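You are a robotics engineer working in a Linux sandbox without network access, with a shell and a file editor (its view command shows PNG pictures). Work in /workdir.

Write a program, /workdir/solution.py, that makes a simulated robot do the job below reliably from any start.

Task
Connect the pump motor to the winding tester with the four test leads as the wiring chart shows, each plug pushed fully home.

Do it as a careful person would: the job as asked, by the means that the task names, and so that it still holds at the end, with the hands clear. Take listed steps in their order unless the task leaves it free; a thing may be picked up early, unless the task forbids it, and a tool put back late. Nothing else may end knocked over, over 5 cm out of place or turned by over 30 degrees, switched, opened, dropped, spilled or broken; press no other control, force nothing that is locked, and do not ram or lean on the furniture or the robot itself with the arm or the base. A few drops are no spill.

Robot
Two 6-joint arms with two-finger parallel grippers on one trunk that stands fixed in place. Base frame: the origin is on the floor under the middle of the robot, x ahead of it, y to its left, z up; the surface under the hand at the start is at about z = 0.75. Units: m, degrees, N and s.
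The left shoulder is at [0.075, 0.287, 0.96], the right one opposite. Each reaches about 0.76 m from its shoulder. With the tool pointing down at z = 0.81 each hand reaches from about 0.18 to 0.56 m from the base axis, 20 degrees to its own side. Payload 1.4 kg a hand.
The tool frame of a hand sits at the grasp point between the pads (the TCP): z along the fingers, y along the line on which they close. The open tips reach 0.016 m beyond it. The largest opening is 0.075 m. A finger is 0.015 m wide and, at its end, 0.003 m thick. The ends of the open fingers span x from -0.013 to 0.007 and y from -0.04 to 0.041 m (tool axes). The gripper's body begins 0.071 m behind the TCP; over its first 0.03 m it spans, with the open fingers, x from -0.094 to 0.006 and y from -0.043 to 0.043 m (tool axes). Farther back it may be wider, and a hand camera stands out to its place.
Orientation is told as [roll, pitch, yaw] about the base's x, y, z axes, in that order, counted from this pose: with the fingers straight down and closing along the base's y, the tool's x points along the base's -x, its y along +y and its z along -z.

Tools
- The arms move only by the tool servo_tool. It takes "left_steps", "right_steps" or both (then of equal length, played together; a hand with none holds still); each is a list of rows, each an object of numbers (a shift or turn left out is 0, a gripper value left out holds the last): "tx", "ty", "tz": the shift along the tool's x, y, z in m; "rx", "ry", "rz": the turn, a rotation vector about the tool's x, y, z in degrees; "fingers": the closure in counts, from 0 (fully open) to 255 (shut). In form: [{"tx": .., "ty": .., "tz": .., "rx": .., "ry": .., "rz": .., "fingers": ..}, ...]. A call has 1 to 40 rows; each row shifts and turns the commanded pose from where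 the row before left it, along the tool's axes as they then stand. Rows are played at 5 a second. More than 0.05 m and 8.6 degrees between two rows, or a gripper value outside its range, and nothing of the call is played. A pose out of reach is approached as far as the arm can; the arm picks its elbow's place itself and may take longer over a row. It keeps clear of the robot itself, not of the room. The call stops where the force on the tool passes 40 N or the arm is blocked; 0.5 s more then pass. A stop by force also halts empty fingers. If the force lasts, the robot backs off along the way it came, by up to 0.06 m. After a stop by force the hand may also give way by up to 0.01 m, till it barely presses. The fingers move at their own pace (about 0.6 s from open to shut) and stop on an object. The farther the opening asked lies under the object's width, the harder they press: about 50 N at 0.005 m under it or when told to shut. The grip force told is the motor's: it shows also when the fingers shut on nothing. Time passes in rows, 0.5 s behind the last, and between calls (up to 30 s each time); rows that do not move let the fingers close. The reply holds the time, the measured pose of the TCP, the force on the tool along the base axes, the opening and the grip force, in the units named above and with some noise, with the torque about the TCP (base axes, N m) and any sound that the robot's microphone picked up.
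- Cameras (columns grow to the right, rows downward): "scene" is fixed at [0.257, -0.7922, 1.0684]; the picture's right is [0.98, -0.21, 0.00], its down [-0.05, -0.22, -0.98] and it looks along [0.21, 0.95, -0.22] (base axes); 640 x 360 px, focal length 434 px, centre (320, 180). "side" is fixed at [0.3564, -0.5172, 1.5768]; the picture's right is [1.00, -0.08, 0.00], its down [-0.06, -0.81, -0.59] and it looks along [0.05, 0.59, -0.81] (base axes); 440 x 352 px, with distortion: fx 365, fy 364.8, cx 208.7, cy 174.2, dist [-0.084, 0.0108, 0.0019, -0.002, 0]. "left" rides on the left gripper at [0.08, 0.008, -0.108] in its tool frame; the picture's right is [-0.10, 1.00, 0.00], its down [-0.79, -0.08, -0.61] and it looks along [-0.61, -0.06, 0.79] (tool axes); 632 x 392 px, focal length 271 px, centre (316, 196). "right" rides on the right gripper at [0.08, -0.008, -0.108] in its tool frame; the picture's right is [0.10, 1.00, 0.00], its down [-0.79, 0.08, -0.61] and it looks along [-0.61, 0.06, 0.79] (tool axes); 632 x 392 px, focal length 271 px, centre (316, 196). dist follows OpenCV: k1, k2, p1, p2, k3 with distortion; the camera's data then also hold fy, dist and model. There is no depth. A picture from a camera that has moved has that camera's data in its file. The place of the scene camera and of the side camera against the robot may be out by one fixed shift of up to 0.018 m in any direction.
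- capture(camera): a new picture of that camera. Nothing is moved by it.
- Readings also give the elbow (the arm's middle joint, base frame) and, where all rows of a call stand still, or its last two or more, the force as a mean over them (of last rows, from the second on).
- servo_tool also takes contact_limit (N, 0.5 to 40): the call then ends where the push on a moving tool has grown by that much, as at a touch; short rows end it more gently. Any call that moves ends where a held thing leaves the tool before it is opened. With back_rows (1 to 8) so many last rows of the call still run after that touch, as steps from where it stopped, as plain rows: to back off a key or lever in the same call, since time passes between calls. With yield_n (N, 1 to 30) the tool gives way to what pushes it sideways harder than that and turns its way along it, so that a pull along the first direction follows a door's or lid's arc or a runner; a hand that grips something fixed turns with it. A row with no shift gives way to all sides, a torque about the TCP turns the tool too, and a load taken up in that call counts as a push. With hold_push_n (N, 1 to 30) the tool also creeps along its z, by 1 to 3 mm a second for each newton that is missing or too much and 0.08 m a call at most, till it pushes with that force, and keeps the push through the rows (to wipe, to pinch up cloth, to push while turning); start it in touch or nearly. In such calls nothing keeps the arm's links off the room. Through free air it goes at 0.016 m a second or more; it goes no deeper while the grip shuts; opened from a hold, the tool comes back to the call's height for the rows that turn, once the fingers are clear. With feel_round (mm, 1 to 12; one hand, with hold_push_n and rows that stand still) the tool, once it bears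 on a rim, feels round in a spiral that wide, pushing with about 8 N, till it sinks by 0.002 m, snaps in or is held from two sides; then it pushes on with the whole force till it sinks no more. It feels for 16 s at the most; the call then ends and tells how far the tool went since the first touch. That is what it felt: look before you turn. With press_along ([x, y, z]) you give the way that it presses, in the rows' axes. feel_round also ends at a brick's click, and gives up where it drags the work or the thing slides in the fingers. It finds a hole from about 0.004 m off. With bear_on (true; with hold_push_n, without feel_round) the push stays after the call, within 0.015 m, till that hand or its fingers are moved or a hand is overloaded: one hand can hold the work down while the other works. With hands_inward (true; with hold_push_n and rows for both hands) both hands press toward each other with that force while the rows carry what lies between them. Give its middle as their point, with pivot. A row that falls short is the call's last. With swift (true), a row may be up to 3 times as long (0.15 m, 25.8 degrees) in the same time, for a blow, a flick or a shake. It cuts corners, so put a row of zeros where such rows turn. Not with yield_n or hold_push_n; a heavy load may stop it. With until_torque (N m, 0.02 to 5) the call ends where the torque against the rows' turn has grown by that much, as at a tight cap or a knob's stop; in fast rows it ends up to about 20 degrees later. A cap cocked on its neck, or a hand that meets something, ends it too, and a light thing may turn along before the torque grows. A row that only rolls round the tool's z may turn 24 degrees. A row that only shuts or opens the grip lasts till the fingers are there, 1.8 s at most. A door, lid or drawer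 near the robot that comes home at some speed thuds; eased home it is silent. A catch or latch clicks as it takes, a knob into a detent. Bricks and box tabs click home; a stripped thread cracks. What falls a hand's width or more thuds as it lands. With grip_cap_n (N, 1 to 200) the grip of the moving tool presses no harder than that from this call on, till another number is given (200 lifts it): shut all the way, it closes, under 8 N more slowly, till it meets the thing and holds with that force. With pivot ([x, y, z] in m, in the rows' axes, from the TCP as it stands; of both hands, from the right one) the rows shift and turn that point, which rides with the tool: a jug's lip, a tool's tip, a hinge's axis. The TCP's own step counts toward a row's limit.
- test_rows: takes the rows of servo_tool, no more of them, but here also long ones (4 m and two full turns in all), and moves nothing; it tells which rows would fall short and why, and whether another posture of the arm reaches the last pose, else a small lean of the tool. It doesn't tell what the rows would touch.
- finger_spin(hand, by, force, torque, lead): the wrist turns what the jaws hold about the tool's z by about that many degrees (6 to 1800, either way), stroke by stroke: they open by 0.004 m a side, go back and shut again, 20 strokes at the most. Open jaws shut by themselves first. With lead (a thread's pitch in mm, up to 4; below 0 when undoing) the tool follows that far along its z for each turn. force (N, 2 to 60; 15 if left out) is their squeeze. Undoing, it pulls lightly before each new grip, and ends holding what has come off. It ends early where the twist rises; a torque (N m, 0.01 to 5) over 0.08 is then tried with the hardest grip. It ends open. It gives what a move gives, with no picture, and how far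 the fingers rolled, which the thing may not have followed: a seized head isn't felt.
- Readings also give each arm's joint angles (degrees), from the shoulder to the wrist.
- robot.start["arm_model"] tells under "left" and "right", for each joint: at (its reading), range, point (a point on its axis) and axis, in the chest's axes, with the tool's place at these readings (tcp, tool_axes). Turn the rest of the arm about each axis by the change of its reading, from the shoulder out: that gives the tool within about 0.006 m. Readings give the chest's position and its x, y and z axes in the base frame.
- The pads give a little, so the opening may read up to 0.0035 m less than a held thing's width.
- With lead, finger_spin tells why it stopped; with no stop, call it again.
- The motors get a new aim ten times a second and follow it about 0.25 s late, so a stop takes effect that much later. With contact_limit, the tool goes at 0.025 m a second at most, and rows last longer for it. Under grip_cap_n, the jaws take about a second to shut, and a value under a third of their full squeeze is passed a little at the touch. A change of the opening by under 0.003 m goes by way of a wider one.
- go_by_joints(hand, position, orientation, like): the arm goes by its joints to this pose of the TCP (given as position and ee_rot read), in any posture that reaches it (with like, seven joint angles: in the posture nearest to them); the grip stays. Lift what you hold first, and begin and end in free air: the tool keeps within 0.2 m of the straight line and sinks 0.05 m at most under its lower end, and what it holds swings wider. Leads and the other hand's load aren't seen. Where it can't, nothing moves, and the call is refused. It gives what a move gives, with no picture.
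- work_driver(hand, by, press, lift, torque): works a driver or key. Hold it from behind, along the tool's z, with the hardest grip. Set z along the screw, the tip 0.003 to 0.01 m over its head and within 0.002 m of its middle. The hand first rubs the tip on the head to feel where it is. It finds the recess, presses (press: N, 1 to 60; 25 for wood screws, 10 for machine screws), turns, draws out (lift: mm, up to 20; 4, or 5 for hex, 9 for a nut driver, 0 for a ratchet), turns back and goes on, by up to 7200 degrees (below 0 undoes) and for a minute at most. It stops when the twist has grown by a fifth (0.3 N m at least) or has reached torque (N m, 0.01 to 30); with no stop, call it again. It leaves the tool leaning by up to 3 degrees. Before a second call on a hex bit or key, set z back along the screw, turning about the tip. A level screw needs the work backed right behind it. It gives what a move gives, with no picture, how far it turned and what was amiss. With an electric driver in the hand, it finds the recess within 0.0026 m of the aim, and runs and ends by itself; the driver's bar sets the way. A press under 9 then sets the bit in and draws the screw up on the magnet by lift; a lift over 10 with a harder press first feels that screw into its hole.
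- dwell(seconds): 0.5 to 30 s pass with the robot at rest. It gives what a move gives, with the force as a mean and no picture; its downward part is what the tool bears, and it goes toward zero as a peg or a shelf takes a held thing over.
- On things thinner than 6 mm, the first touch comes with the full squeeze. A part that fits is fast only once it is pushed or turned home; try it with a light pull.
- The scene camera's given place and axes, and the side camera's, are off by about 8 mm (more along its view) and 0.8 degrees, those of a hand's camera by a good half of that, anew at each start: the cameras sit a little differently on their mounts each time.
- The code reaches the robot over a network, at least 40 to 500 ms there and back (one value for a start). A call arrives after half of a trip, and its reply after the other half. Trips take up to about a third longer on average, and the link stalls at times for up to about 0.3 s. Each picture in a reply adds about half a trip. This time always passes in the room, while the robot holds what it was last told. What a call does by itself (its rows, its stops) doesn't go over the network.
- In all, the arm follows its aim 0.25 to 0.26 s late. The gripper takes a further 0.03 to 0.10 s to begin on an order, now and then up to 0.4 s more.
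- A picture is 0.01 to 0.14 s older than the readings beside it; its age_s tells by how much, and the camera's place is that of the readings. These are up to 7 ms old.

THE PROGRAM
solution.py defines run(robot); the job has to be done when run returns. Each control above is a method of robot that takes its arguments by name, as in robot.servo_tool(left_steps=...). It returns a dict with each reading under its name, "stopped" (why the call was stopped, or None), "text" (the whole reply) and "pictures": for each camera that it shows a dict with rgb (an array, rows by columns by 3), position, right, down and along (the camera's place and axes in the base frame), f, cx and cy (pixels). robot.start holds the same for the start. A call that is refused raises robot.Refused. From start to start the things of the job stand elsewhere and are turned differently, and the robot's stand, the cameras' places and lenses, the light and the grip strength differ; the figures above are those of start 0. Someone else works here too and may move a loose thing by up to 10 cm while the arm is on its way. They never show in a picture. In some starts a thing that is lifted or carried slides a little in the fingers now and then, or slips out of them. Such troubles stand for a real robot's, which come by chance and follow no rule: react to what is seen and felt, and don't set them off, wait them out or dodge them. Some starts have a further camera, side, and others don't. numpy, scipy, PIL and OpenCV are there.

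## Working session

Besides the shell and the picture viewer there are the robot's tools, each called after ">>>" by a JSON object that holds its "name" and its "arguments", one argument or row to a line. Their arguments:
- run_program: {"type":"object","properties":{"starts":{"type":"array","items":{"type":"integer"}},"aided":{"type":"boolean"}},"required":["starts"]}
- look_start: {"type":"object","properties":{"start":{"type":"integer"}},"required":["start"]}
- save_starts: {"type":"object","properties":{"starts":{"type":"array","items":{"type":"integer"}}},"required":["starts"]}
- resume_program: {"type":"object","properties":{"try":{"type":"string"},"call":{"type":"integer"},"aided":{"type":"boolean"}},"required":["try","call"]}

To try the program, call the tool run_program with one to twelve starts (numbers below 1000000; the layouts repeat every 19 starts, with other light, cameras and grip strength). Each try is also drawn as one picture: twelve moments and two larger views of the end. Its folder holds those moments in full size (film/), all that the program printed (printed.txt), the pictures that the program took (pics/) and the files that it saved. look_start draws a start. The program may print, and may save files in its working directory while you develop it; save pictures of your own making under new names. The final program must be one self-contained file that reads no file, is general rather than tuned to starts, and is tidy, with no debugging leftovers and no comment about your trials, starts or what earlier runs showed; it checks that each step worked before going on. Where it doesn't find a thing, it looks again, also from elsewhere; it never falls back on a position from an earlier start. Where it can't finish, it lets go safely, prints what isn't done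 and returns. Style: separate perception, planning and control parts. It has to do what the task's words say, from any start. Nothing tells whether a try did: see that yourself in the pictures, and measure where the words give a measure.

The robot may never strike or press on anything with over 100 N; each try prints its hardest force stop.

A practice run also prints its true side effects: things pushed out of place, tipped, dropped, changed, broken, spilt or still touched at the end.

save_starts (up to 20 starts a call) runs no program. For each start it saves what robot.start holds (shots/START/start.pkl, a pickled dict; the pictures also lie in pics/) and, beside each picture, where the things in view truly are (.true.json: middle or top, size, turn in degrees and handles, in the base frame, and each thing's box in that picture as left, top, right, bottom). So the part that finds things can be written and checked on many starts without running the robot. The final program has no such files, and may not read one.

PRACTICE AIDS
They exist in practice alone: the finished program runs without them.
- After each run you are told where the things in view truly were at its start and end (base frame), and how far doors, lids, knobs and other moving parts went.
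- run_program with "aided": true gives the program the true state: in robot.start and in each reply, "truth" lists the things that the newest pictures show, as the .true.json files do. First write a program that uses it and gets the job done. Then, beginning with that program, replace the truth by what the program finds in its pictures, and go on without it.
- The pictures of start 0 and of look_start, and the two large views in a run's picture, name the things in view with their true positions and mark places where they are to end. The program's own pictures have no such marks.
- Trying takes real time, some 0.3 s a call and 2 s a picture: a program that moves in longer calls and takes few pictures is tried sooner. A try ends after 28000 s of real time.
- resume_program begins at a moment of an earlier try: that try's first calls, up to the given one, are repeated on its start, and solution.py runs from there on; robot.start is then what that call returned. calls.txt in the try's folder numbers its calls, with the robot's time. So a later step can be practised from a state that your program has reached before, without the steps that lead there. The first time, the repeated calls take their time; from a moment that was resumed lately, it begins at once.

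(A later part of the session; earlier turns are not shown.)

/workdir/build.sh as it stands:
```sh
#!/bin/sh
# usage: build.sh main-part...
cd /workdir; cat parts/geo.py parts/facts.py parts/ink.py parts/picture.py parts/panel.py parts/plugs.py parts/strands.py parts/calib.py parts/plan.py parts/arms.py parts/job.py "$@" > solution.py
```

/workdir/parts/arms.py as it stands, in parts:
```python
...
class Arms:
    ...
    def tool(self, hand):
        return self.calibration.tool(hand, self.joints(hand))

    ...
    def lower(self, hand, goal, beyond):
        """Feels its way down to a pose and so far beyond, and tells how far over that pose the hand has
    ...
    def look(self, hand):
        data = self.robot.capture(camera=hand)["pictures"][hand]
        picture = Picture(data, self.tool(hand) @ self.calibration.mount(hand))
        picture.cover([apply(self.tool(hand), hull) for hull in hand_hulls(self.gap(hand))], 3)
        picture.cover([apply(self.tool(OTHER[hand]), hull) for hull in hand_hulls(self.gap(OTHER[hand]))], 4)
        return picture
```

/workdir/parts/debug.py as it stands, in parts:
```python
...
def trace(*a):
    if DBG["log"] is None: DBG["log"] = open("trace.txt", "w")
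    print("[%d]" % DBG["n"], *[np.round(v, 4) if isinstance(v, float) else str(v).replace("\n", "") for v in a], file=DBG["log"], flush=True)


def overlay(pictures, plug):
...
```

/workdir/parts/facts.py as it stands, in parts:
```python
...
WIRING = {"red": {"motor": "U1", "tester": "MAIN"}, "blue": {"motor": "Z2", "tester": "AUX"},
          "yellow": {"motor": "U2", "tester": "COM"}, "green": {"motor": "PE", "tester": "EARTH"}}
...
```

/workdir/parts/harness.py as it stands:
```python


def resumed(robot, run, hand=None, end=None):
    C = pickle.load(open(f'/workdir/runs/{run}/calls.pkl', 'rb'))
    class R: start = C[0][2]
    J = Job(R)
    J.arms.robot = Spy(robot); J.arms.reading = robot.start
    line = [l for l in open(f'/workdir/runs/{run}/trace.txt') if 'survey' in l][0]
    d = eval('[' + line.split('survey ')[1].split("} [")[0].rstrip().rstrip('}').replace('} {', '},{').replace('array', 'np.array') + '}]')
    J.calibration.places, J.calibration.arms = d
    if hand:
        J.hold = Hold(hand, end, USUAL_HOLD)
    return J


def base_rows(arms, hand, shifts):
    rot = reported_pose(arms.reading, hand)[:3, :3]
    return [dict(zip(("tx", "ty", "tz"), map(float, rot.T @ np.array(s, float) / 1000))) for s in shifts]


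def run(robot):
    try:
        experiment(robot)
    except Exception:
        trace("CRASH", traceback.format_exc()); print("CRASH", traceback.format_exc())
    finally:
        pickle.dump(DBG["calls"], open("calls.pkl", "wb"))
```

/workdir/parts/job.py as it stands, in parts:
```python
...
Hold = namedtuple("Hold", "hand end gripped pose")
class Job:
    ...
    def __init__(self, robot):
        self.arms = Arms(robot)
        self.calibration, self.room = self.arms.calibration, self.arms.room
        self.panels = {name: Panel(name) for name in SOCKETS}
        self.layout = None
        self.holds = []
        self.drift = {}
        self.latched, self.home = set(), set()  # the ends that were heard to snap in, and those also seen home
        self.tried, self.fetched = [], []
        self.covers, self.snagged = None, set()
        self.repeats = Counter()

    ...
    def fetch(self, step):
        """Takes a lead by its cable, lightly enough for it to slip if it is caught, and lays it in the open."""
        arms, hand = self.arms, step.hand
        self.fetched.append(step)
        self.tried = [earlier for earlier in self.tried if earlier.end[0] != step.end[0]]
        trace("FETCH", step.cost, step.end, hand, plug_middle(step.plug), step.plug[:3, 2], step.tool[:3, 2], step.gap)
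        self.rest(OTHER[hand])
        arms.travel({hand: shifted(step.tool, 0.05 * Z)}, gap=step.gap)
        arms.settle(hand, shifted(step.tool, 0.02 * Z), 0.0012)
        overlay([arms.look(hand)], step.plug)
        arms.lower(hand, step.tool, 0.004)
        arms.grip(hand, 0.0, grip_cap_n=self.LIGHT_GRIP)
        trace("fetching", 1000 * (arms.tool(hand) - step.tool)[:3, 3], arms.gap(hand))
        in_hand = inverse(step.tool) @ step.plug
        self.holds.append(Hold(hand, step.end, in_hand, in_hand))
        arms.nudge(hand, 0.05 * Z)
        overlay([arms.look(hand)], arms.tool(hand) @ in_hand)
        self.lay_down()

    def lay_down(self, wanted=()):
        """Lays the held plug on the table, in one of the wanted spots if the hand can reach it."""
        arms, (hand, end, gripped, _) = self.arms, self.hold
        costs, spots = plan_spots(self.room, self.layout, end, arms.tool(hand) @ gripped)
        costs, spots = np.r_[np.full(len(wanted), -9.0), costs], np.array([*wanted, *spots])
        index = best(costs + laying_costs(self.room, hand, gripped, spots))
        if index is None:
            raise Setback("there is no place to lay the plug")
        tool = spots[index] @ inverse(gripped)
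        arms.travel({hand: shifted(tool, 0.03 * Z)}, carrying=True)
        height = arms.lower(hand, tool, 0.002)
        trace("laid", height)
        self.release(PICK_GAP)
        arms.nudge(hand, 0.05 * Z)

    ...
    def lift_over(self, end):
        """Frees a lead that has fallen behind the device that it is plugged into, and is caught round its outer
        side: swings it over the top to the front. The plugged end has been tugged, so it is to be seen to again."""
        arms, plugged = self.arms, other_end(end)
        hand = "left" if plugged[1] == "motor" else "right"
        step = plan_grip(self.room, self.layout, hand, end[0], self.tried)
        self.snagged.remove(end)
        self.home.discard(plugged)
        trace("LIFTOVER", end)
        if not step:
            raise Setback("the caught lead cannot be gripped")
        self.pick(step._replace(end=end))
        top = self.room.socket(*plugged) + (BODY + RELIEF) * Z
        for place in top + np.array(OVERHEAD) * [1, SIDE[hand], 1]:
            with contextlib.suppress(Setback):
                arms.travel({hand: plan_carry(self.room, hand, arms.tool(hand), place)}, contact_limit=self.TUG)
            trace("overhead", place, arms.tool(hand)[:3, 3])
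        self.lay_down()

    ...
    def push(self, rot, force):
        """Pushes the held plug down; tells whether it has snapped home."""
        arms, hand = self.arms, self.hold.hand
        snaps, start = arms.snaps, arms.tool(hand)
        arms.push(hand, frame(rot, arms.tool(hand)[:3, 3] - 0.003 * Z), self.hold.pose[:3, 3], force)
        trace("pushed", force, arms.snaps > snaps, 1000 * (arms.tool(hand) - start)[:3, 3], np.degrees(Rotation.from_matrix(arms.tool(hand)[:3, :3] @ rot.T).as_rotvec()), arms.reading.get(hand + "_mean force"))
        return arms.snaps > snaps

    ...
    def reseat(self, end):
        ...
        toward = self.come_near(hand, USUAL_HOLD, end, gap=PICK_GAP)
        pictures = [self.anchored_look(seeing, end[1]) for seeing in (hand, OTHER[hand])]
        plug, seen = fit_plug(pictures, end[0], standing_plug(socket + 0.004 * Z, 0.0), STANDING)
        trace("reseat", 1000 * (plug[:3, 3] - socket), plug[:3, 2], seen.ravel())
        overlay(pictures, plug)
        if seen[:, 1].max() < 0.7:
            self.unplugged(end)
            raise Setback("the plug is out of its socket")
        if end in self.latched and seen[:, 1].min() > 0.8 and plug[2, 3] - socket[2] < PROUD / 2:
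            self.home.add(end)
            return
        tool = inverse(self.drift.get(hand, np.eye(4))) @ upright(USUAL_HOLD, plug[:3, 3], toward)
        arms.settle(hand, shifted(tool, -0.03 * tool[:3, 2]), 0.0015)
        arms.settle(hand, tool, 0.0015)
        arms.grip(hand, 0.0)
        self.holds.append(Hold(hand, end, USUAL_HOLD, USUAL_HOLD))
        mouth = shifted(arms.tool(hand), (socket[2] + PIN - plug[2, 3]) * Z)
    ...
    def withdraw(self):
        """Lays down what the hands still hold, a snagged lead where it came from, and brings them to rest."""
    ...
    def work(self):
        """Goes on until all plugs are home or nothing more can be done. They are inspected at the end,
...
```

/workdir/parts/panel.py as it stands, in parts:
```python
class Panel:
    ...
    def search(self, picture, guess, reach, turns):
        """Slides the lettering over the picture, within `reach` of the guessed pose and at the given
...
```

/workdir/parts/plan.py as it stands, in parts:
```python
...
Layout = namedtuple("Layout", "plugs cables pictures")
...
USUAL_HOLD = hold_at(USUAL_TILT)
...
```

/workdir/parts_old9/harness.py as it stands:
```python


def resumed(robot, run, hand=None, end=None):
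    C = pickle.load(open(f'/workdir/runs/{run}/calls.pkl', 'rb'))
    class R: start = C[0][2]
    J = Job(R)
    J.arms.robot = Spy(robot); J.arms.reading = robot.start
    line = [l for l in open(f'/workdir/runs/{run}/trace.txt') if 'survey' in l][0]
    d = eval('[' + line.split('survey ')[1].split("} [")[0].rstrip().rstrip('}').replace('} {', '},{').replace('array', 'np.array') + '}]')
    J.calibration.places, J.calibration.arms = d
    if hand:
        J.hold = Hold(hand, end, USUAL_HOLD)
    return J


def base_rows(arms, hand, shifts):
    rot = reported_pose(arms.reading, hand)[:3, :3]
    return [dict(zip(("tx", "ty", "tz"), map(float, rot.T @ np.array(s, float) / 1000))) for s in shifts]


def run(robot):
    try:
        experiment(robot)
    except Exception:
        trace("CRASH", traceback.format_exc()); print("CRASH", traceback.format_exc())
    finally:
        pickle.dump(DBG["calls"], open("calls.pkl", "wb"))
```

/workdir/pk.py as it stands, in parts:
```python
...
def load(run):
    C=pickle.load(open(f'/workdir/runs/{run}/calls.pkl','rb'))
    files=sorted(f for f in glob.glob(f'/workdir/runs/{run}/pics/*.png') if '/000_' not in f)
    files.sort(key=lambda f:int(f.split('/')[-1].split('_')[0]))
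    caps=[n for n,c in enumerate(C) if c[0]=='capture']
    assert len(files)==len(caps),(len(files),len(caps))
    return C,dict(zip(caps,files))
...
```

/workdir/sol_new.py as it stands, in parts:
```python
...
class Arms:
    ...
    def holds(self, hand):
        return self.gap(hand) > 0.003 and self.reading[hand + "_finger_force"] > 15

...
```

```bash
cd /workdir && cat t67.py; cat parts/plugs.py; grep -E "hover" runs/023_start138/trace.txt
```

```text
"""true inclination at pick, swing at the socket, outcome"""
import sys,glob,pickle,re,numpy as np
rows=[]
for run in sorted(sum((glob.glob(f'runs/{p}*') for p in sys.argv[1:]),[])):
    C=pickle.load(open(run+'/calls.pkl','rb')); L=open(run+'/trace.txt').read().split('\n')
    cur=None
    for l in L:
        m=re.match(r'\[(\d+)\] (\w+)',l)
        if not m: continue
        n=int(m[1])
        if m[2]=='STEP':
            end=eval(re.search(r"\('.*?'\)",l)[0]); p=np.array(re.search(r'\[([^\]]*)\] [-\d]',l[5:])[1].split(),float)
            cur=dict(run=run[5:],n=n,end=end,hand='L' if ' left ' in l else 'R',p=p,move=not l.strip().endswith('False'),inc=None,swing=None,miss=0,out=''); rows.append(cur)
        elif m[2] in('FETCH',): cur=None
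        elif cur is None: continue
        elif m[2]=='hover':
            T=[t for t in C[n][2].get('truth',[]) if t['name']==cur['end'][0]+' test plug']
            if T: t=min(T,key=lambda t:np.linalg.norm(np.array(t['centre'])-cur['p'])); cur['inc']=90-t['tilt']; cur['z']=t['centre'][2]
            cur['ang']=float(l.split()[-1])
        elif m[2]=='hold':
            T=[t for k in (n-1,n) for t in C[k][2].get('truth',[]) if t['name']==cur['end'][0]+' test plug' and t['centre'][2]>0.822]
            if T and cur['swing'] is None: cur['swing']=T[0]['tilt']
        elif m[2]=='MISSED': cur['miss']+=1
        elif m[2] in('HOME','SETBACK') and not cur['out']: cur['out']=l.split('] ',1)[1][:40]
print(len(rows))
for r in rows:
    if (r['inc'] or 0)>6 or (r['swing'] or 0)>7 or r['miss']>1: print(r['run'],r['n'],r['end'],r['hand'],'MOVE' if r['move'] else '',r['p'][:2].round(2),'inc',r['inc'],r.get('z'),'ang',r.get('ang'),'swing',r['swing'],'miss',r['miss'],r['out'])


def prism(radius, sides, front, back):
    ring = heading(np.arange(sides) * 360.0 / sides) * radius
    return np.vstack([ring + Z * front, ring + Z * back])


PLUG_HULLS = [prism(0.0075, 6, 0.0, -BODY), prism(0.004, 8, -BODY, -BODY - RELIEF)]

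# How far a plug may be from a guess, along and about its axes through a pivot behind its face;
# how much of its length is matched; and the largest miss that counts at first.
Freedom = namedtuple("Freedom", "spread pivot length gate")
LOOSE = Freedom([0.01, 0.0015, 0.01, 0.04, 0.3, 0.15], BODY / 2, BODY + RELIEF, 0.008)
PROPPED = Freedom([0.004, 0.004, 0.004, 0.3, 0.3, 0.15], BODY / 2, BODY + RELIEF, 0.008)
HELD = Freedom([0.001, 0.003, 0.003, 0.02, 0.015, 0.02], 0.026, 0.018, 0.003)
STANDING = Freedom([0.0008, 0.0008, 0.006, 0.05, 0.05, 0.3], BODY / 2, BODY + RELIEF, 0.006)


def lying_plug(face, degrees):
    """The pose of a plug that lies on one of its flats with its pin pointing this way; its y is up."""
    along = heading(degrees)
    return frame(np.stack([np.cross(Z, along), Z + 0 * along, along], -1), face)


def standing_plug(face, toward):
    """The pose of a plug with its pin down, as fingers that point `toward` hold it."""
    return frame(np.array([np.cross(heading(toward), Z), -heading(toward), -Z]).T, face)


def between_fingers(in_hand):
    """A plug's pose in the tool's frame, rolled about its pin so that its x lies the way the fingers close."""
    pin = in_hand[:3, 2]
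    up = unit(np.cross(pin, Y * np.sign(in_hand[1, 0])))
    return frame(np.stack([np.cross(up, pin), up, pin], -1), in_hand[:3, 3])


def is_plug(width):
    """Whether fingers that stand this far apart hold a plug's body."""
    return 0.0105 < width < 0.0168


def plug_middle(plug):
    return plug[..., :3, 3] - plug[..., :3, 2] * BODY / 2


class Outline:
    """The edge of one colour in a picture, around the first `length` of a plug that is expected there.
    Parts as thin as a cable are left out."""

    def __init__(self, picture, colour, plug, length=BODY + RELIEF):
        glare = picture.tints[colour] & picture.silhouette([apply(plug, prism(0.005, 8, -0.004, -BODY))])
        self.picture, self.mask = picture, picture.masks[colour] | glare
        self.scale = picture.pixels_per_metre(plug_middle(plug))
        self.unknown = ~picture.free | grow(np.any([m for c, m in picture.masks.items() if c != colour], 0), 2)
        self.unknown[[0, -1]] = self.unknown[:, [0, -1]] = True
        core = ~grow(~(self.mask | self.unknown), 0.003 * self.scale)
        self.thick = self.mask & grow(core, 0.0042 * self.scale)
        near = self.thick & picture.silhouette([apply(plug, prism(0.02, 8, 0.012, -BODY - RELIEF))])
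        slope = -np.dstack(np.gradient(blur(self.mask.astype(np.float32), 1.5))[::-1])
        points, normals, cut = [], [], []
        for du, dv in ((1, 0), (-1, 0), (0, 1), (0, -1)):
            v, u = np.nonzero((near & ~np.roll(self.mask, (-dv, -du), (0, 1)))[1:-1, 1:-1])
            v, u = v + 1, u + 1
            points.append(np.c_[u + du / 2, v + dv / 2])
            normals.append(slope[v, u] + slope[v + dv, u + du] + [1e-3 * du, 1e-3 * dv])
            cut.append(self.unknown[v + dv, u + du])
        face, rear = picture.project(apply(plug, [0 * Z, -length * Z]))
        front = (np.vstack(points) - rear) @ (face - rear) > 0
        self.points, self.normals = np.vstack(points)[front], unit(np.vstack(normals))[front]
        self.cut = np.concatenate(cut)[front]

    def misses(self, plug, swell, shift):
        """How far (m) each edge point lies outside the plug's silhouette, which is swollen and shifted by
        so many pixels. Where something may hide the rest of the plug, lying inside is no miss."""
        distances = []
        for hull in PLUG_HULLS:
            pixels = self.picture.project(apply(plug, hull)) + shift
            corners = pixels[cv2.convexHull(pixels.astype(np.float32), returnPoints=False)[:, 0]]
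            edges = np.roll(corners, -1, 0) - corners
            outward = unit(edges[:, ::-1] * [1, -1] + 1e-9)
            beyond = self.points @ outward.T - np.sum(corners * outward, 1)
            facing = (self.normals @ outward.T > -0.5) | self.cut[:, None]
            distances.append(np.where(facing, beyond, -1e3).max(1))
        miss = (np.min(distances, 0) - swell) / self.scale
        return np.where(self.cut, np.maximum(miss, 0), miss)

    def agreement(self, plug):
        """The visible share of the plug's body, and how well the colour fills it and no more (at best 1)."""
        body = self.picture.silhouette([apply(plug, prism(0.0066, 12, -0.0005, -BODY))])
        whole = 2 * 0.0066 * BODY * self.scale ** 2
        inside = body & (self.mask | ~self.unknown)
        around = self.picture.silhouette([apply(plug, prism(0.012, 12, 0.005, -BODY + 0.004))])
        around &= ~grow(self.picture.silhouette([apply(plug, PLUG_HULLS[0])]), 1 + 0.001 * self.scale) & ~self.unknown
        fill = (self.mask & inside).sum() / max(inside.sum(), 1)
        spill = (self.thick & around).sum() / max(around.sum(), 1)
        return inside.sum() / max(body.sum(), 0.4 * whole), fill - spill


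def fit_plug(pictures, colour, guess, freedom):
    """Fits the plug's silhouette to its colour in the pictures, each of which may be a little out.
    Returns its pose and the agreement with each picture."""
    outlines = [Outline(picture, colour, guess, freedom.length) for picture in pictures]
    spread = np.concatenate([freedom.spread] + [[0.5, 0.0004 * o.scale, 0.0004 * o.scale] for o in outlines])
    pivot = frame(np.eye(3), -freedom.pivot * Z)

    def pose(x):
        return guess @ pivot @ twist(x[:6]) @ inverse(pivot)

    def misses(x):
        found = np.concatenate([outline.misses(pose(x), own[0], own[1:])
                                for outline, own in zip(outlines, x[6:].reshape(-1, 3))])
        return np.r_[x / spread, found / 0.0012], np.r_[np.ones(len(x)), 1 / (1 + (found / gate) ** 2) ** 2]

    x = np.zeros(len(spread))
    for gate in np.geomspace(freedom.gate, 0.001, 4):
        x = robust_fit(misses, x, np.r_[[1e-5] * 3, [1e-3] * 3, [0.01] * 3 * len(outlines)], rounds=3)
    return pose(x), np.array([outline.agreement(pose(x)) for outline in outlines])


def fit_held_plug(pictures, colour, guess, width):
    """Fits a plug that is gripped over its flats or over its corners."""
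    return fit_plug(pictures, colour, guess @ frame(turn(Z, 30.0 if width < 0.0129 else 0.0), 0 * Z), HELD)


def on_bench(places):
    return ((BENCH[0] < places) & (places < BENCH[1])).all(-1)


def find_plugs(picture, colour, low, high):
    """The plugs of this colour that lie on the table between two corners (x, y), each with a score."""
    cell = 0.0015
    x, y = np.meshgrid(np.arange(low[0], high[0], cell), np.arange(low[1], high[1], cell), indexing="ij")
    table = np.dstack([x, y, np.full_like(x, LYING)])
    mask = picture.sample(picture.masks[colour], table)
    metal = picture.sample((picture.saturation < 0.45) & picture.free, table)
    thick = np.argwhere(ndimage.distance_transform_edt(mask > 0.5) * cell > 0.0052)[:4000]
    turns = np.arange(0, 360, 10)

    def mean(image, along, across):
        offsets = np.array([[a, b, 0.0] for a in along for b in across]) / cell
        at = thick[:, None, None] + np.einsum("tij,nj->tni", turn(Z, turns), offsets)[..., :2]
        return ndimage.map_coordinates(image, np.moveaxis(at, -1, 0), order=0).mean(-1)

    score = (mean(mask, (-0.014, -0.007, 0.007, 0.014), (-0.0045, 0.0045))
             - 0.7 * mean(mask, (0.022, 0.027), (-0.004, 0, 0.004))
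             - 0.5 * mean(mask, (-0.023, -0.01, 0.01), (-0.012, 0.012))
             + 0.3 * mean(mask, (-0.021, -0.025, -0.03), (0,))
             + 0.3 * mean(metal, (0.021, 0.024, 0.027), (0,)))
    found = []
    while score.size and score.max() > 0.85:
        i, t = np.unravel_index(score.argmax(), score.shape)
        guess = lying_plug(table[tuple(thick[i])] + heading(turns[t]) * BODY / 2, turns[t])
        plug, [(visible, agreement)] = fit_plug([picture], colour, guess, LOOSE)
        if visible > 0.6 and agreement > 0.75:
            found.append((plug, visible * agreement * score[i, t]))
        offset = (thick - thick[i]) * cell @ turn(Z, turns[t])[:2, :2]
        score[(np.abs(offset) < [0.026, 0.011]).all(1)] = 0
    return found


def find_incline(pictures, colour, plug):
    """By how many degrees a loose plug's pin points down because its cable props up its rear end.
    It counts as lying flat unless three pictures agree on more."""
    fitted, seen = fit_plug(pictures, colour, plug, PROPPED)
    incline = np.degrees(np.arcsin(-fitted[2, 2]))
    return incline if 8 < incline < 32 and (seen.prod(1) > 0.6).sum() >= 3 else 0.0


def find_cables(picture, colour, plugs):
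    """Places (x, y) on the table that show this colour, apart from these plugs."""
    hidden = grow(picture.silhouette([apply(plug, hull) for plug in plugs for hull in PLUG_HULLS]), 2)
    places = picture.on_level(np.argwhere(picture.masks[colour] & ~hidden)[:, ::-1], TABLE + 0.003)[:, :2]
    return np.unique(np.round(places[on_bench(places)] / 0.003), axis=0) * 0.003


def find_covers(picture):
    """Pairs of colours of which the second passes over the first, cutting its picture in two."""
    pieces = {}
    for colour, mask in picture.masks.items():
        labels = ndimage.label(mask, np.ones((3, 3)))[0]
        pieces[colour] = labels * (np.bincount(labels.ravel())[labels] >= 25)
    covers = set()
    for under, over in itertools.permutations(pieces, 2):
        meeting = pieces[under] * grow(pieces[over] > 0, 4)
        spots, count = ndimage.label(grow(meeting > 0, 12))
        for spot in range(1, count + 1):
            inside = (spots == spot) & (meeting > 0)
            place = picture.on_level(np.argwhere(inside).mean(0)[::-1], TABLE)
            if np.ptp(meeting[inside]) and on_bench(place[:2]) and picture.pixels_per_metre(place) > 650:
                covers.add((under, over))
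    return covers
[6] hover [-3.1094 -2.4311  0.1919] 0.0 0.8074
[22] hover [-0.6119 -0.7424  0.2053] 16.415 2.9748
[51] hover [-3.217  -4.5295  0.3432] 0.0 0.6613
[86] hover [4.6799 7.5456 0.3798] 0.0 2.2971
[104] hover [2.6831 7.28   0.5982] 0.0 0.5027
[136] hover [-5.0096 -2.9802  0.8207] 0.0 1.0481
[152] hover [-10.4801  -6.0322   0.6961] 17.7919 1.6988
[230] hover [-5.5022  1.895   1.0168] 0.0 5.7993
[253] hover [ -5.0906 -11.4078   0.7542] 19.4702 0.9371
[333] hover [-3.1683  1.4448  0.8075] 0.0 14.3842
[418] hover [-0.1952  1.1624  0.6091] 0.0 0.6145
[453] hover [-2.8193 -7.9296  0.0021] 0.0 0.7907
[486] hover [-3.219  -6.7649 -0.7614] 0.0 1.4068
[501] hover [ -6.6508 -11.623    0.2398] 0.0 0.615
```

```bash
cd /workdir && cat > t70.py <<'E'
"""measured against true incline"""
import sys,glob,pickle,re,numpy as np
tot=0
for run in sorted(sum((glob.glob(f'runs/{p}*') for p in sys.argv[1:]),[])):
    C=pickle.load(open(run+'/calls.pkl','rb')); cur=None
    for l in open(run+'/trace.txt'):
        m=re.match(r'\[(\d+)\] (\w+)',l)
        if not m: continue
        n=int(m[1])
        if m[2]=='STEP':
            end=eval(re.search(r"\('.*?'\)",l)[0]); p=np.array(re.search(r'\[([^\]]*)\] [-\d]',l[5:])[1].split(),float)
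        elif m[2]=='hover':
            T=[t for t in C[n][2].get('truth',[]) if t['name']==end[0]+' test plug']
            if not T: continue
            t=min(T,key=lambda t:np.linalg.norm(np.array(t['centre'])-p)); inc=float(l.split()[-2]); tot+=1
            if inc or abs(90-t['tilt'])>6: print(run[5:],n,end,'true',90-t['tilt'],t['centre'][2],'measured',inc,l.split('hover')[1].split(']')[0])
print(tot)
E
python3 t70.py 019 020 023
```

```text
019_start179 179 ('yellow', 'motor') true 16 0.759 measured 16.0838  [-1.2228 -0.3033  0.6591
019_start180 324 ('green', 'tester') true -18 0.763 measured 0.0  [-7.5535  9.0882  0.0257
019_start180 331 ('green', 'tester') true -18 0.763 measured 0.0  [-7.8207  9.0519  0.0568
019_start181 171 ('blue', 'motor') true 7 0.758 measured 0.0  [-2.7786 -5.0905  1.3602
019_start185 126 ('yellow', 'motor') true 14 0.759 measured 0.0  [-0.3465 -6.8547  0.4928
019_start187 128 ('yellow', 'motor') true 15 0.759 measured 0.0  [-0.8598 -4.6587  0.5207
019_start188 130 ('yellow', 'motor') true -9 0.76 measured 0.0  [-4.1644 -6.481   0.4825
019_start188 154 ('yellow', 'motor') true 8 0.758 measured 0.0  [-8.2826 -6.2559  0.1623
019_start188 231 ('yellow', 'motor') true 19 0.76 measured 15.8338  [ -5.8998 -10.0818  -0.0773
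019_start195 112 ('yellow', 'motor') true 19 0.759 measured 16.7466  [ 1.9883 -4.5733  0.4141
020_start138 617 ('yellow', 'tester') true 12 0.758 measured 0.0  [-6.5539 -5.7654  0.244 
020_start138 718 ('yellow', 'tester') true 7 0.758 measured 0.0  [-4.7542 -4.8911  0.1841
020_start138 837 ('yellow', 'tester') true 7 0.758 measured 8.4726  [-0.8532  1.7858  0.3882
020_start138 990 ('yellow', 'tester') true 9 0.758 measured 10.3605  [-0.5526  1.5737  0.4625
020_start217 364 ('green', 'motor') true 23 0.761 measured 21.8813  [-1.9887  3.0914  0.4341
020_start217 378 ('green', 'motor') true 9 0.758 measured 8.3905  [1.037  1.298  0.6118
020_start219 169 ('blue', 'motor') true 7 0.758 measured 0.0  [-3.6051  1.2816  0.9318
020_start223 113 ('yellow', 'motor') true 16 0.759 measured 0.0  [ 0.1053 -7.8508  0.4182
020_start225 271 ('yellow', 'tester') true 9 0.758 measured 0.0  [-5.6918 -5.1788  0.3825
020_start226 165 ('yellow', 'tester') true 21 0.76 measured 21.4859  [-5.0819  1.0569  0.4624
023_start138 22 ('yellow', 'tester') true 17 0.759 measured 16.415  [-0.6119 -0.7424  0.2053
023_start138 152 ('blue', 'motor') true 0 0.756 measured 17.7919  [-10.4801  -6.0322   0.6961
023_start138 230 ('blue', 'motor') true -10 0.76 measured 0.0  [-5.5022  1.895   1.0168
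023_start138 253 ('blue', 'motor') true 18 0.759 measured 19.4702  [ -5.0906 -11.4078   0.7542
023_start138 333 ('blue', 'motor') true 20 0.759 measured 0.0  [-3.1683  1.4448  0.8075
328
```

```bash
cd /workdir && cat fake.py; cat parts/picture.py; python3 t67.py 019 020 | cut -c1-170
```

```text
import os; os.environ['OMP_NUM_THREADS']='1'; os.environ['OPENBLAS_NUM_THREADS']='1'
import pickle,sys,numpy as np,time,json,glob
from solution import *
def setup(run='007_start0'):
    C=pickle.load(open(f'runs/{run}/calls.pkl','rb')); st=C[0][2]
    class R: start=st
    J=Job(R)
    line=[l for l in open(f'runs/{run}/trace.txt') if 'survey' in l][0]
    d=eval('['+line.split('survey ')[1].split("} [")[0].rstrip().rstrip('}').replace('} {','},{').replace('array','np.array')+'}]')
    J.calibration.places,J.calibration.arms=d
    return J


import pk,re
class Replay:
    """pictures of a run, posed by the calibration of its survey"""
    def __init__(s,run):
        s.run=run; s.J=setup(run); s.C,s.F=pk.load(run); s.L=open(f'runs/{run}/trace.txt').read().split('\n')
        P=s.J.calibration.places
        my=np.round(P['motor'][1]/0.05)*0.05; mx=np.round((P['motor'][0]-0.002)/0.05)*0.05+0.002
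        s.true={'motor':np.array([mx,my,0.7978]),'tester':np.array([mx+0.0072,my-0.3,0.804])}
    def at(s,n):
        s.J.arms.reading=[c[2] for c in s.C[:n+1] if c[0]!='capture'][-1]
    def shot(s,n):
        s.at(n); hand=s.C[n][1]['camera']; data=dict(s.C[n][2]['pictures'][hand]); data['rgb']=pk.rgb(s.F[n])
        class R:
            def capture(self,camera): return {'pictures':{hand:data}}
        s.J.arms.robot=R(); return s.J.arms.look(hand)
    def events(s):
        end=hand=None
        for l in s.L:
            m=re.match(r'\[(\d+)\] (\w+)',l)
            if not m: continue
            if m[2]=='STEP': end=eval(re.search(r"\('.*?'\)",l)[0]); hand='left' if ' left ' in l else 'right'
            yield int(m[1]),m[2],hand,end,l
    def truth(s,n,end):
        sock=s.true[end[1]]+[0,SOCKET_Y[SOCKETS[end[1]].index(WIRING[end[0]][end[1]])],0]
        T=[t for t in s.C[n][2].get('truth',[]) if t['name']==end[0]+' test plug']
        if not T: return None
        t=min(T,key=lambda t:np.linalg.norm(np.array(t['centre'])-sock)); return np.array(t['centre'])-sock,t['tilt'],t['yaw']


if __name__=='__main__':
    J=setup(); cal,room=J.calibration,J.room
    for h in HANDS:
        for p in J.SURVEY+J.WIDER_SURVEY+J.LOOKOUTS+[J.REST]:
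            q,m=cal.joints(h,mirrored(h,*p)); print(h,p,q.round(),m.round(),np.round(room.clearances(h,q,0.075,(cal.joints(OTHER[h],mirrored(OTHER[h],*p))[0],0.075)),3))
    for my in (0.15,0.2,0.25):
        cal.places['motor'][1]=my; cal.places['tester'][1]=my-0.3; room.plugged=set()
        for end in ENDS:
            for h in HANDS:
                t=time.time(); k,tw=plan_insertion(room,h,USUAL_HOLD,end); o=''
                if np.isfinite(k):
                    s=room.socket(*end); home=upright(USUAL_HOLD,s,tw); q=cal.joints(h,shifted(home,PIN*Z))[0]; w=OTHER[h]
                    v=plan_view(room,w,s,tw+110*SIDE[w],(q,HELD_GAP))
                    if v is not None:
                        e=(v@cal.mount(w))[:3,3]-s-0.015*Z; qw=cal.joints(w,v)[0]
                        r=room.route(w,cal.joints(w,mirrored(w,*J.REST))[0],qw,SHUT_GAP,(cal.joints(h,standoff(home))[0],HELD_GAP))
                        o=(np.linalg.norm(e).round(2),wrap(azimuth(e)-tw).round(),(90-angle_between(e,Z)).round(),v[:3,3].round(2),np.round(room.clearances(w,qw,SHUT_GAP,(q,HELD_GAP)),3),r and len(r))
                    else: o='NO VIEW'
                print(my,end,h,np.round(k,2),tw.round(),*o,round(time.time()-t,2))
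            room.plugged.add(end)


# ======================================================================================
# Perception
# ======================================================================================

def blur(image, sigma):
    return cv2.GaussianBlur(image, (0, 0), sigma).reshape(image.shape)


def grow(mask, radius):
    size = 2 * int(round(radius)) + 1
    return cv2.dilate(mask.astype(np.uint8), cv2.getStructuringElement(cv2.MORPH_ELLIPSE, (size, size))) > 0


def camera_pose(data):
    axes = np.array([data["right"], data["down"], data["along"]], float).T
    return frame(Rotation.from_matrix(axes).as_matrix(), data["position"])


class Picture:
    """A pinhole picture with the best known pose of its camera."""

    def __init__(self, data, pose):
        self.rgb = np.asarray(data["rgb"], np.float32)
        self.pose = pose
        self.f = float(data["f"])
        self.centre = np.array([data["cx"], data["cy"]]) - 0.5
        self.size = np.array(self.rgb.shape[1::-1])
        self.free = np.ones(self.rgb.shape[:2], bool)
        hue, self.saturation, self.value = cv2.split(cv2.cvtColor(blur(self.rgb, 0.7) / 255, cv2.COLOR_RGB2HSV))
        self.tints = {colour: (self.saturation > 0.08) & ((hue - low) % 360 < high - low)
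                      for colour, (low, high) in HUES.items()}
        self.masks = {colour: tint & (self.saturation > 0.42) & (self.value > 0.08) for colour, tint in self.tints.items()}
        self.masks["blue"] &= ~grow(self.masks["red"], 2)

    def pixels(self, in_camera):
        return in_camera[..., :2] / np.maximum(in_camera[..., 2:], 1e-3) * self.f + self.centre

    def project(self, points):
        return self.pixels((np.asarray(points) - self.pose[:3, 3]) @ self.pose[:3, :3])

    def rays(self, pixels):
        """Directions in the camera's frame, of unit depth."""
        flat = (np.asarray(pixels, float) - self.centre) / self.f
        return np.concatenate([flat, np.ones(flat.shape[:-1] + (1,))], -1)

    def on_level(self, pixels, height):
        rays = self.rays(pixels) @ self.pose[:3, :3].T
        return self.pose[:3, 3] + rays * (height - self.pose[2, 3]) / np.minimum(rays[..., 2:], -1e-3)

    def pixels_per_metre(self, point):
        return self.f / max((point - self.pose[:3, 3]) @ self.pose[:3, 2], 0.02)

    def sample(self, image, points):
        """The image's values at a grid of points; 0 outside the picture."""
        uv = self.project(points).astype(np.float32)
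        return cv2.remap(image.astype(np.float32), uv[..., 0], uv[..., 1], cv2.INTER_LINEAR)

    def silhouette(self, hulls):
        mask = np.zeros(self.free.shape, np.uint8)
        for points in hulls:
            if ((points - self.pose[:3, 3]) @ self.pose[:3, 2]).max() > 0.02:
                corners = np.int32(np.clip(self.project(points), -8000, 8000) * 8)
                cv2.fillConvexPoly(mask, cv2.convexHull(corners), 1, shift=3)
        return mask > 0

    def cover(self, hulls, margin):
        """Marks what these convex things may hide."""
        self.free &= ~grow(self.silhouette(hulls), margin)

    def anchor(self, known, in_camera, information):
        """Corrects the camera's pose by a thing of known pose that was measured in the picture."""
        expected = inverse(self.pose) @ known
        prior = np.diag(1 / np.array([0.003, 0.003, 0.003, 0.01, 0.01, 0.01]) ** 2)
        change = np.linalg.solve(information + prior, information @ untwist(inverse(expected) @ in_camera))
        self.pose = known @ inverse(expected @ twist(change))


def find_fingertips(pictures, mount):
    """The open fingers' tips, as points of the tool's frame and rays of its camera. The fingers are
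    the grey shapes that stay in place while the background changes."""
    picture = pictures[0]
    vivid = np.minimum(np.max([p.saturation * p.value / (p.value + 0.04) for p in pictures], 0), 0.45)
    found = []
    for side, sections in zip((-1, 1), finger_sections(FULL_GAP)):
        tip = (FINGERTIP + [0, FULL_GAP / 2, 0]) * [1, side, 1]
        expected = picture.pixels(apply(inverse(mount), tip))
        corners = picture.pixels(apply(inverse(mount), sections[:3].reshape(-1, 3))) - expected + [16, 10]
        wedge = np.zeros((36, 33), np.uint8)
        cv2.fillConvexPoly(wedge, cv2.convexHull(np.int32(corners * 8)), 255, cv2.LINE_AA, 3)
        left, top = np.maximum(expected - [56, 50], 0).astype(int)
        score = cv2.matchTemplate(vivid[top:top + 116, left:left + 113], -wedge.astype(np.float32), cv2.TM_CCOEFF_NORMED)
        score = cv2.resize(score, None, fx=5, fy=5, interpolation=cv2.INTER_CUBIC)
        if score.max() < 0.75:
            return None
        at = (np.array(np.unravel_index(score.argmax(), score.shape))[::-1] - 2) / 5
        found.append((tip, picture.rays(at + [left + 16, top + 10])))
    return tuple(map(np.array, zip(*found)))
317
019_start179 176 ('yellow', 'motor') L  [0.36 0.23] inc 16 0.759 ang 9.3037 swing 3 miss 0 SETBACK the plug has slid in the fingers
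019_start180 284 ('green', 'tester') R  [ 0.43 -0.04] inc 0 0.756 ang 0.2738 swing 54 miss 1 SETBACK the plug has slid in the fingers
019_start180 415 ('green', 'motor') L  [ 0.31 -0.01] inc 0 0.756 ang 0.8696 swing 14 miss 0 SETBACK the plug has slid in the fingers
019_start181 169 ('blue', 'motor') L  [ 0.37 -0.2 ] inc 7 0.758 ang 2.9498 swing None miss 0 SETBACK the plug sits badly in the finge
019_start185 123 ('yellow', 'motor') L  [0.41 0.33] inc 14 0.759 ang 7.4902 swing 11 miss 5 SETBACK the pin does not find its hole
019_start185 401 ('green', 'motor') L  [0.39 0.06] inc 0 0.756 ang 0.9741 swing 3 miss 3 HOME ('green', 'motor')
019_start187 125 ('yellow', 'motor') L  [0.4  0.32] inc 15 0.759 ang 3.8743 swing 1 miss 0 HOME ('yellow', 'motor')
019_start188 151 ('yellow', 'motor') L  [0.36 0.2 ] inc 8 0.758 ang 5.622 swing 8 miss 5 SETBACK the pin does not find its hole
019_start188 228 ('yellow', 'motor') L  [0.39 0.11] inc 19 0.76 ang 4.5302 swing 5 miss 0 HOME ('yellow', 'motor')
019_start188 279 ('yellow', 'tester') R  [0.32 0.05] inc 0 0.757 ang 0.7544 swing 13 miss 0 SETBACK the plug has slid in the fingers
019_start195 109 ('yellow', 'motor') L  [0.43 0.33] inc 19 0.759 ang 16.6004 swing 3 miss 0 SETBACK the plug is not home
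020_start138 326 ('red', 'tester') L  [0.36 0.15] inc -4 0.759 ang 1.9737 swing 15 miss 0 SETBACK the plug has slid in the fingers
020_start138 564 ('green', 'motor') L  [0.37 0.05] inc 0 0.757 ang 1.1454 swing 8 miss 0 HOME ('green', 'motor')
020_start138 614 ('yellow', 'tester') L  [0.38 0.09] inc 12 0.758 ang 0.4074 swing None miss 0 SETBACK the hand was stopped on its way
020_start138 715 ('yellow', 'tester') L  [0.37 0.09] inc 7 0.758 ang 1.3667 swing None miss 0 SETBACK the hand was stopped on its way
020_start138 834 ('yellow', 'tester') L  [0.38 0.22] inc 7 0.758 ang 4.3178 swing None miss 0 SETBACK the hand was stopped on its way
020_start138 987 ('yellow', 'tester') L  [0.38 0.22] inc 9 0.758 ang 5.5834 swing None miss 0 SETBACK the hand fell short
020_start171 211 ('blue', 'motor') L  [0.36 0.05] inc 3 0.757 ang 0.9381 swing 4 miss 2 HOME ('blue', 'motor')
020_start216 333 ('green', 'motor') L  [0.39 0.13] inc 0 0.756 ang 0.9611 swing 2 miss 3 SETBACK the plug has slid in the fingers
020_start217 361 ('green', 'motor') R  [ 0.34 -0.18] inc 23 0.761 ang 6.8171 swing None miss 0 SETBACK the plug did not come up
020_start217 375 ('green', 'motor') R  [ 0.36 -0.18] inc 9 0.758 ang 3.599 swing 9 miss 0 HOME ('green', 'motor')
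020_start219 167 ('blue', 'motor') L  [ 0.37 -0.2 ] inc 7 0.758 ang 2.1555 swing None miss 0 SETBACK the plug sits badly in the finge
020_start223 110 ('yellow', 'motor') L  [0.41 0.33] inc 16 0.759 ang 8.8963 swing None miss 0 SETBACK the plug did not come up
020_start223 149 ('yellow', 'motor') L  [0.35 0.2 ] inc 5 0.757 ang 1.6355 swing 6 miss 3 HOME ('yellow', 'motor')
020_start225 245 ('yellow', 'tester') L  [0.46 0.07] inc 0 0.756 ang 0.337 swing 8 miss 0 SETBACK the plug has slid in the fingers
020_start225 268 ('yellow', 'tester') L  [ 0.32 -0.05] inc 9 0.758 ang 1.2353 swing 9 miss 0 SETBACK the plug is not home
020_start226 162 ('yellow', 'tester') R  [ 0.41 -0.  ] inc 21 0.76 ang 18.3795 swing 7 miss 0 SETBACK the plug has slid in the fingers
```

```bash
cd /workdir && python3 - <<'E'
def edit(p,pairs):
    s=open(p).read()
    for a,b in pairs:
        assert s.count(a)==1,(p,s.count(a),a)
        s=s.replace(a,b)
    open(p,'w').write(s)
edit('parts/job.py',[
('''        self.covers, self.snagged = None, set()
''','''        self.covers = None  # pairs of leads of which the second lies across the first
        self.snagged, self.tugged = set(), set()  # loose ends that were held back, and their plugged ends
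'''),
('''        self.home.discard(plugged)
''','''        self.tugged.add(plugged)
        self.home.discard(plugged)
'''),
("The plugged end has been tugged, so it is to be seen to again.","The plugged end is to be pushed home again."),
("if end in self.latched and seen[:, 1].min()","if end in self.latched - self.tugged and seen[:, 1].min()"),
('''        snaps, start = arms.snaps, arms.tool(hand)
''','''        snaps = arms.snaps
        start = arms.tool(hand)  # debug
'''),
('''        height = arms.lower(hand, tool, 0.002)
        trace("laid", height)
''','''        arms.lower(hand, tool, 0.002)
        trace("laid", (arms.tool(hand) - tool)[2, 3])
'''),
('''        overlay([arms.look(hand)], step.plug)
''',''),
('''        overlay([arms.look(hand)], arms.tool(hand) @ in_hand)
''','')])
E
cat > exp_a.py <<'E'

def experiment(robot):
    J = resumed(robot, '020_start218'); arms = J.arms
    done = {('red','motor'),('red','tester'),('yellow','motor'),('yellow','tester')}
    J.room.plugged |= done; J.home |= done; J.latched |= done
    J.layout = Layout({c: [] for c in WIRING}, {c: np.array([[0.4, -0.3]]) for c in WIRING}, [])
    J.holds.append(Hold('right', ('green', 'tester'), USUAL_HOLD, USUAL_HOLD)); J.covers = set()
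    J.work(); J.withdraw()
    print(J.home)
E
./build.sh parts/debug.py parts/harness.py exp_a.py
```

```text
(no output)
```

>>> {"name": "resume_program", "arguments": {
  "try": "020_start218",
  "call": 215,
  "aided": true
}}

```text
start 218: the program ran to its end; ended at 3194 s after 1475 calls; force stops 1, the hardest at 40 N; side effects: none; picture: runs/024_start218/film.png
truly, at the start (base frame, m): red test lead middle [0.37, 0.274, 0.753]; red test plug middle [0.326, 0.114, 0.756], turned 172.0 degrees; red test plug middle [0.369, 0.108, 0.756], turned 172.0 degrees; blue test lead middle [0.437, -0.113, 0.753]; blue test plug middle [0.416, 0.05, 0.756], turned 2.0 degrees; blue test plug middle [0.459, 0.052, 0.756], turned 2.0 degrees; yellow test lead middle [0.446, 0.301, 0.753]; yellow test plug middle [0.411, 0.139, 0.756], turned 175.0 degrees; yellow test plug middle [0.455, 0.136, 0.756], turned 175.0 degrees; green test lead middle [0.491, -0.221, 0.753]; green test plug middle [0.429, -0.067, 0.756], turned 12.0 degrees; green test plug middle [0.472, -0.057, 0.756], turned 14.0 degrees
truly, at the end (base frame, m): red test lead middle [0.524, 0.107, 0.816]; red test plug middle [0.559, -0.04, 0.816], turned 35.0 degrees; red test plug middle [0.552, 0.18, 0.808], turned 89.0 degrees; blue test lead middle [0.492, 0.036, 0.798]; blue test plug middle [0.473, 0.292, 0.757], turned 179.0 degrees; blue test plug middle [0.559, -0.08, 0.816], turned 102.0 degrees; yellow test lead middle [0.538, 0.061, 0.829]; yellow test plug middle [0.552, 0.14, 0.808], turned 91.0 degrees; yellow test plug middle [0.562, -0.119, 0.816], turned 147.0 degrees; green test lead middle [0.445, 0.046, 0.779]; green test plug middle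 [0.551, -0.052, 0.817], turned -147.0 degrees; green test plug middle [0.403, 0.147, 0.758], turned 169.0 degrees
{('red', 'tester'), ('yellow', 'tester'), ('blue', 'tester'), ('red', 'motor'), ('yellow', 'motor')}
```

```bash
cd /workdir && ./sm.sh 024_start218 | cut -c1-200 | head -80
```

```text
== 024_start218 
<2:the hand did not arrive> laid 
[10] blue-t R c0.0: 11 x11 x11 O 17 23 23 25 27! HOME 
[68] blue-m L c2.1: FSTOP78 <78:the hand did not arrive> THUD79 
[106] FETCH blue-m L c16.5: laid 
[138] FETCH blue-m L c17.2: laid 
[169] FETCH blue-m L c17.9: laid 
[198] FETCH blue-m L c18.9: laid 
[230] FETCH green-t L c15.7: laid 
[245] green-t L c0.6: 11 x<274:the plug has slid in the fingers> laid 
[283] green-t R c3.0: <298:the plug has slid in the fingers> laid 
[307] green-t R c4.0: <323:the plug has slid in the fingers> laid 
[332] green-t R c5.0: <347:the plug has slid in the fingers> <349:the hand did not arrive> THUD351 laid 
[357] green-t R c5.8: <372:the plug has slid in the fingers> laid 
[381] green-m R c5.3 MOVE: laid 
[398] green-m L c2.1: <413:the plug has slid in the fingers> laid 
[422] green-m L c4.0: <437:the plug has slid in the fingers> laid 
[446] green-m L c5.0: <461:the plug has slid in the fingers> laid 
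[470] green-m L c6.0: <486:the plug has slid in the fingers> laid 
[495] green-m L c8.1 MOVE: laid 
[514] green-m L c10.1 MOVE: laid 
[545] FETCH blue-m L c16.2: laid 
[576] FETCH blue-m L c19.3: laid 
[591] blue-m L c4.8: <594:the plug is not where it was> 
[598] blue-m L c6.8: <601:the plug is not where it was> 
[605] green-t L c6.6: <621:the plug has slid in the fingers> laid 
[645] FETCH green-t L c15.3: laid 
[660] green-t L c3.1: 11 x11 x11 x11 x11 x<731:the pin does not find its hole> laid 
[740] green-t L c4.5: <758:the plug has slid in the fingers> laid 
[767] green-t L c3.0: <782:the plug has slid in the fingers> laid 
[791] green-m L c0.0: <805:the plug has slid in the fingers> laid 
[814] green-m L c2.0: <817:the plug is not where it was> 
[821] green-m L c5.0: <824:the plug is not where it was> 
[828] green-m L c5.0: LOST836 <836:the hand did not arrive> 
[841] green-m L c3.9 MOVE: laid 
[858] green-m L c8.0: <861:the plug is not where it was> 
[871] green-m R c8.7 MOVE: laid 
[888] green-t L c4.1: <902:the plug has slid in the fingers> laid 
[911] green-t R c3.3: <926:the plug has slid in the fingers> laid 
[935] green-t R c4.0: <949:the plug has slid in the fingers> laid 
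[958] green-t R c7.2 MOVE: <961:the plug is not where it was> 
[965] green-t R c8.5: <968:the plug is not where it was> 
[987] FETCH green-t R c15.6: laid 
[1002] green-t R c3.0: <1018:the plug has slid in the fingers> laid 
[1027] green-m R c4.9 MOVE: laid 
[1042] green-m L c6.7 MOVE: laid 
[1060] green-m L c3.8: <1075:the plug has slid in the fingers> laid 
[1084] green-m L c4.0: <1087:the plug is not where it was> 
[1091] green-m L c5.0: <1094:the plug is not where it was> 
[1098] green-m L c7.0: <1101:the plug is not where it was> 
[1108] green-m L c8.0: <1111:the plug is not where it was> 
[1130] FETCH green-t L c15.1: laid 
[1146] green-m L c2.1: <1161:the plug has slid in the fingers> laid 
[1170] green-m L c4.0: <1185:the plug has slid in the fingers> laid 
[1194] green-m L c6.0: <1208:the plug has slid in the fingers> laid 
[1217] green-m L c3.5: <1220:the plug is not where it was> 
[1224] green-m L c7.8 MOVE: laid 
[1241] green-m L c7.0: <1255:the plug has slid in the fingers> laid 
[1264] green-m L c8.0: <1280:the plug has slid in the fingers> laid 
[1298] green-t L c8.6 MOVE: <1301:the plug is not where it was> 
[1305] green-t L c11.5 MOVE: <1308:the plug is not where it was> 
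[1327] FETCH green-t L c15.0: laid 
[1341] green-m L c3.0: <1356:the plug has slid in the fingers> laid 
[1365] green-m L c5.6: <1381:the plug has slid in the fingers> laid 
[1390] green-m L c5.8: <1404:the plug has slid in the fingers> laid 
[1414] green-m L c6.0: <1428:the plug has slid in the fingers> laid 
[1437] green-m L c6.8 MOVE: laid 
[1454] green-m L c7.0: <1462:the hand did not arrive> <1463:the hand did not arrive> laid 
[1471] green-m R c7.3 MOVE: <1474:the plug is not where it was>
```

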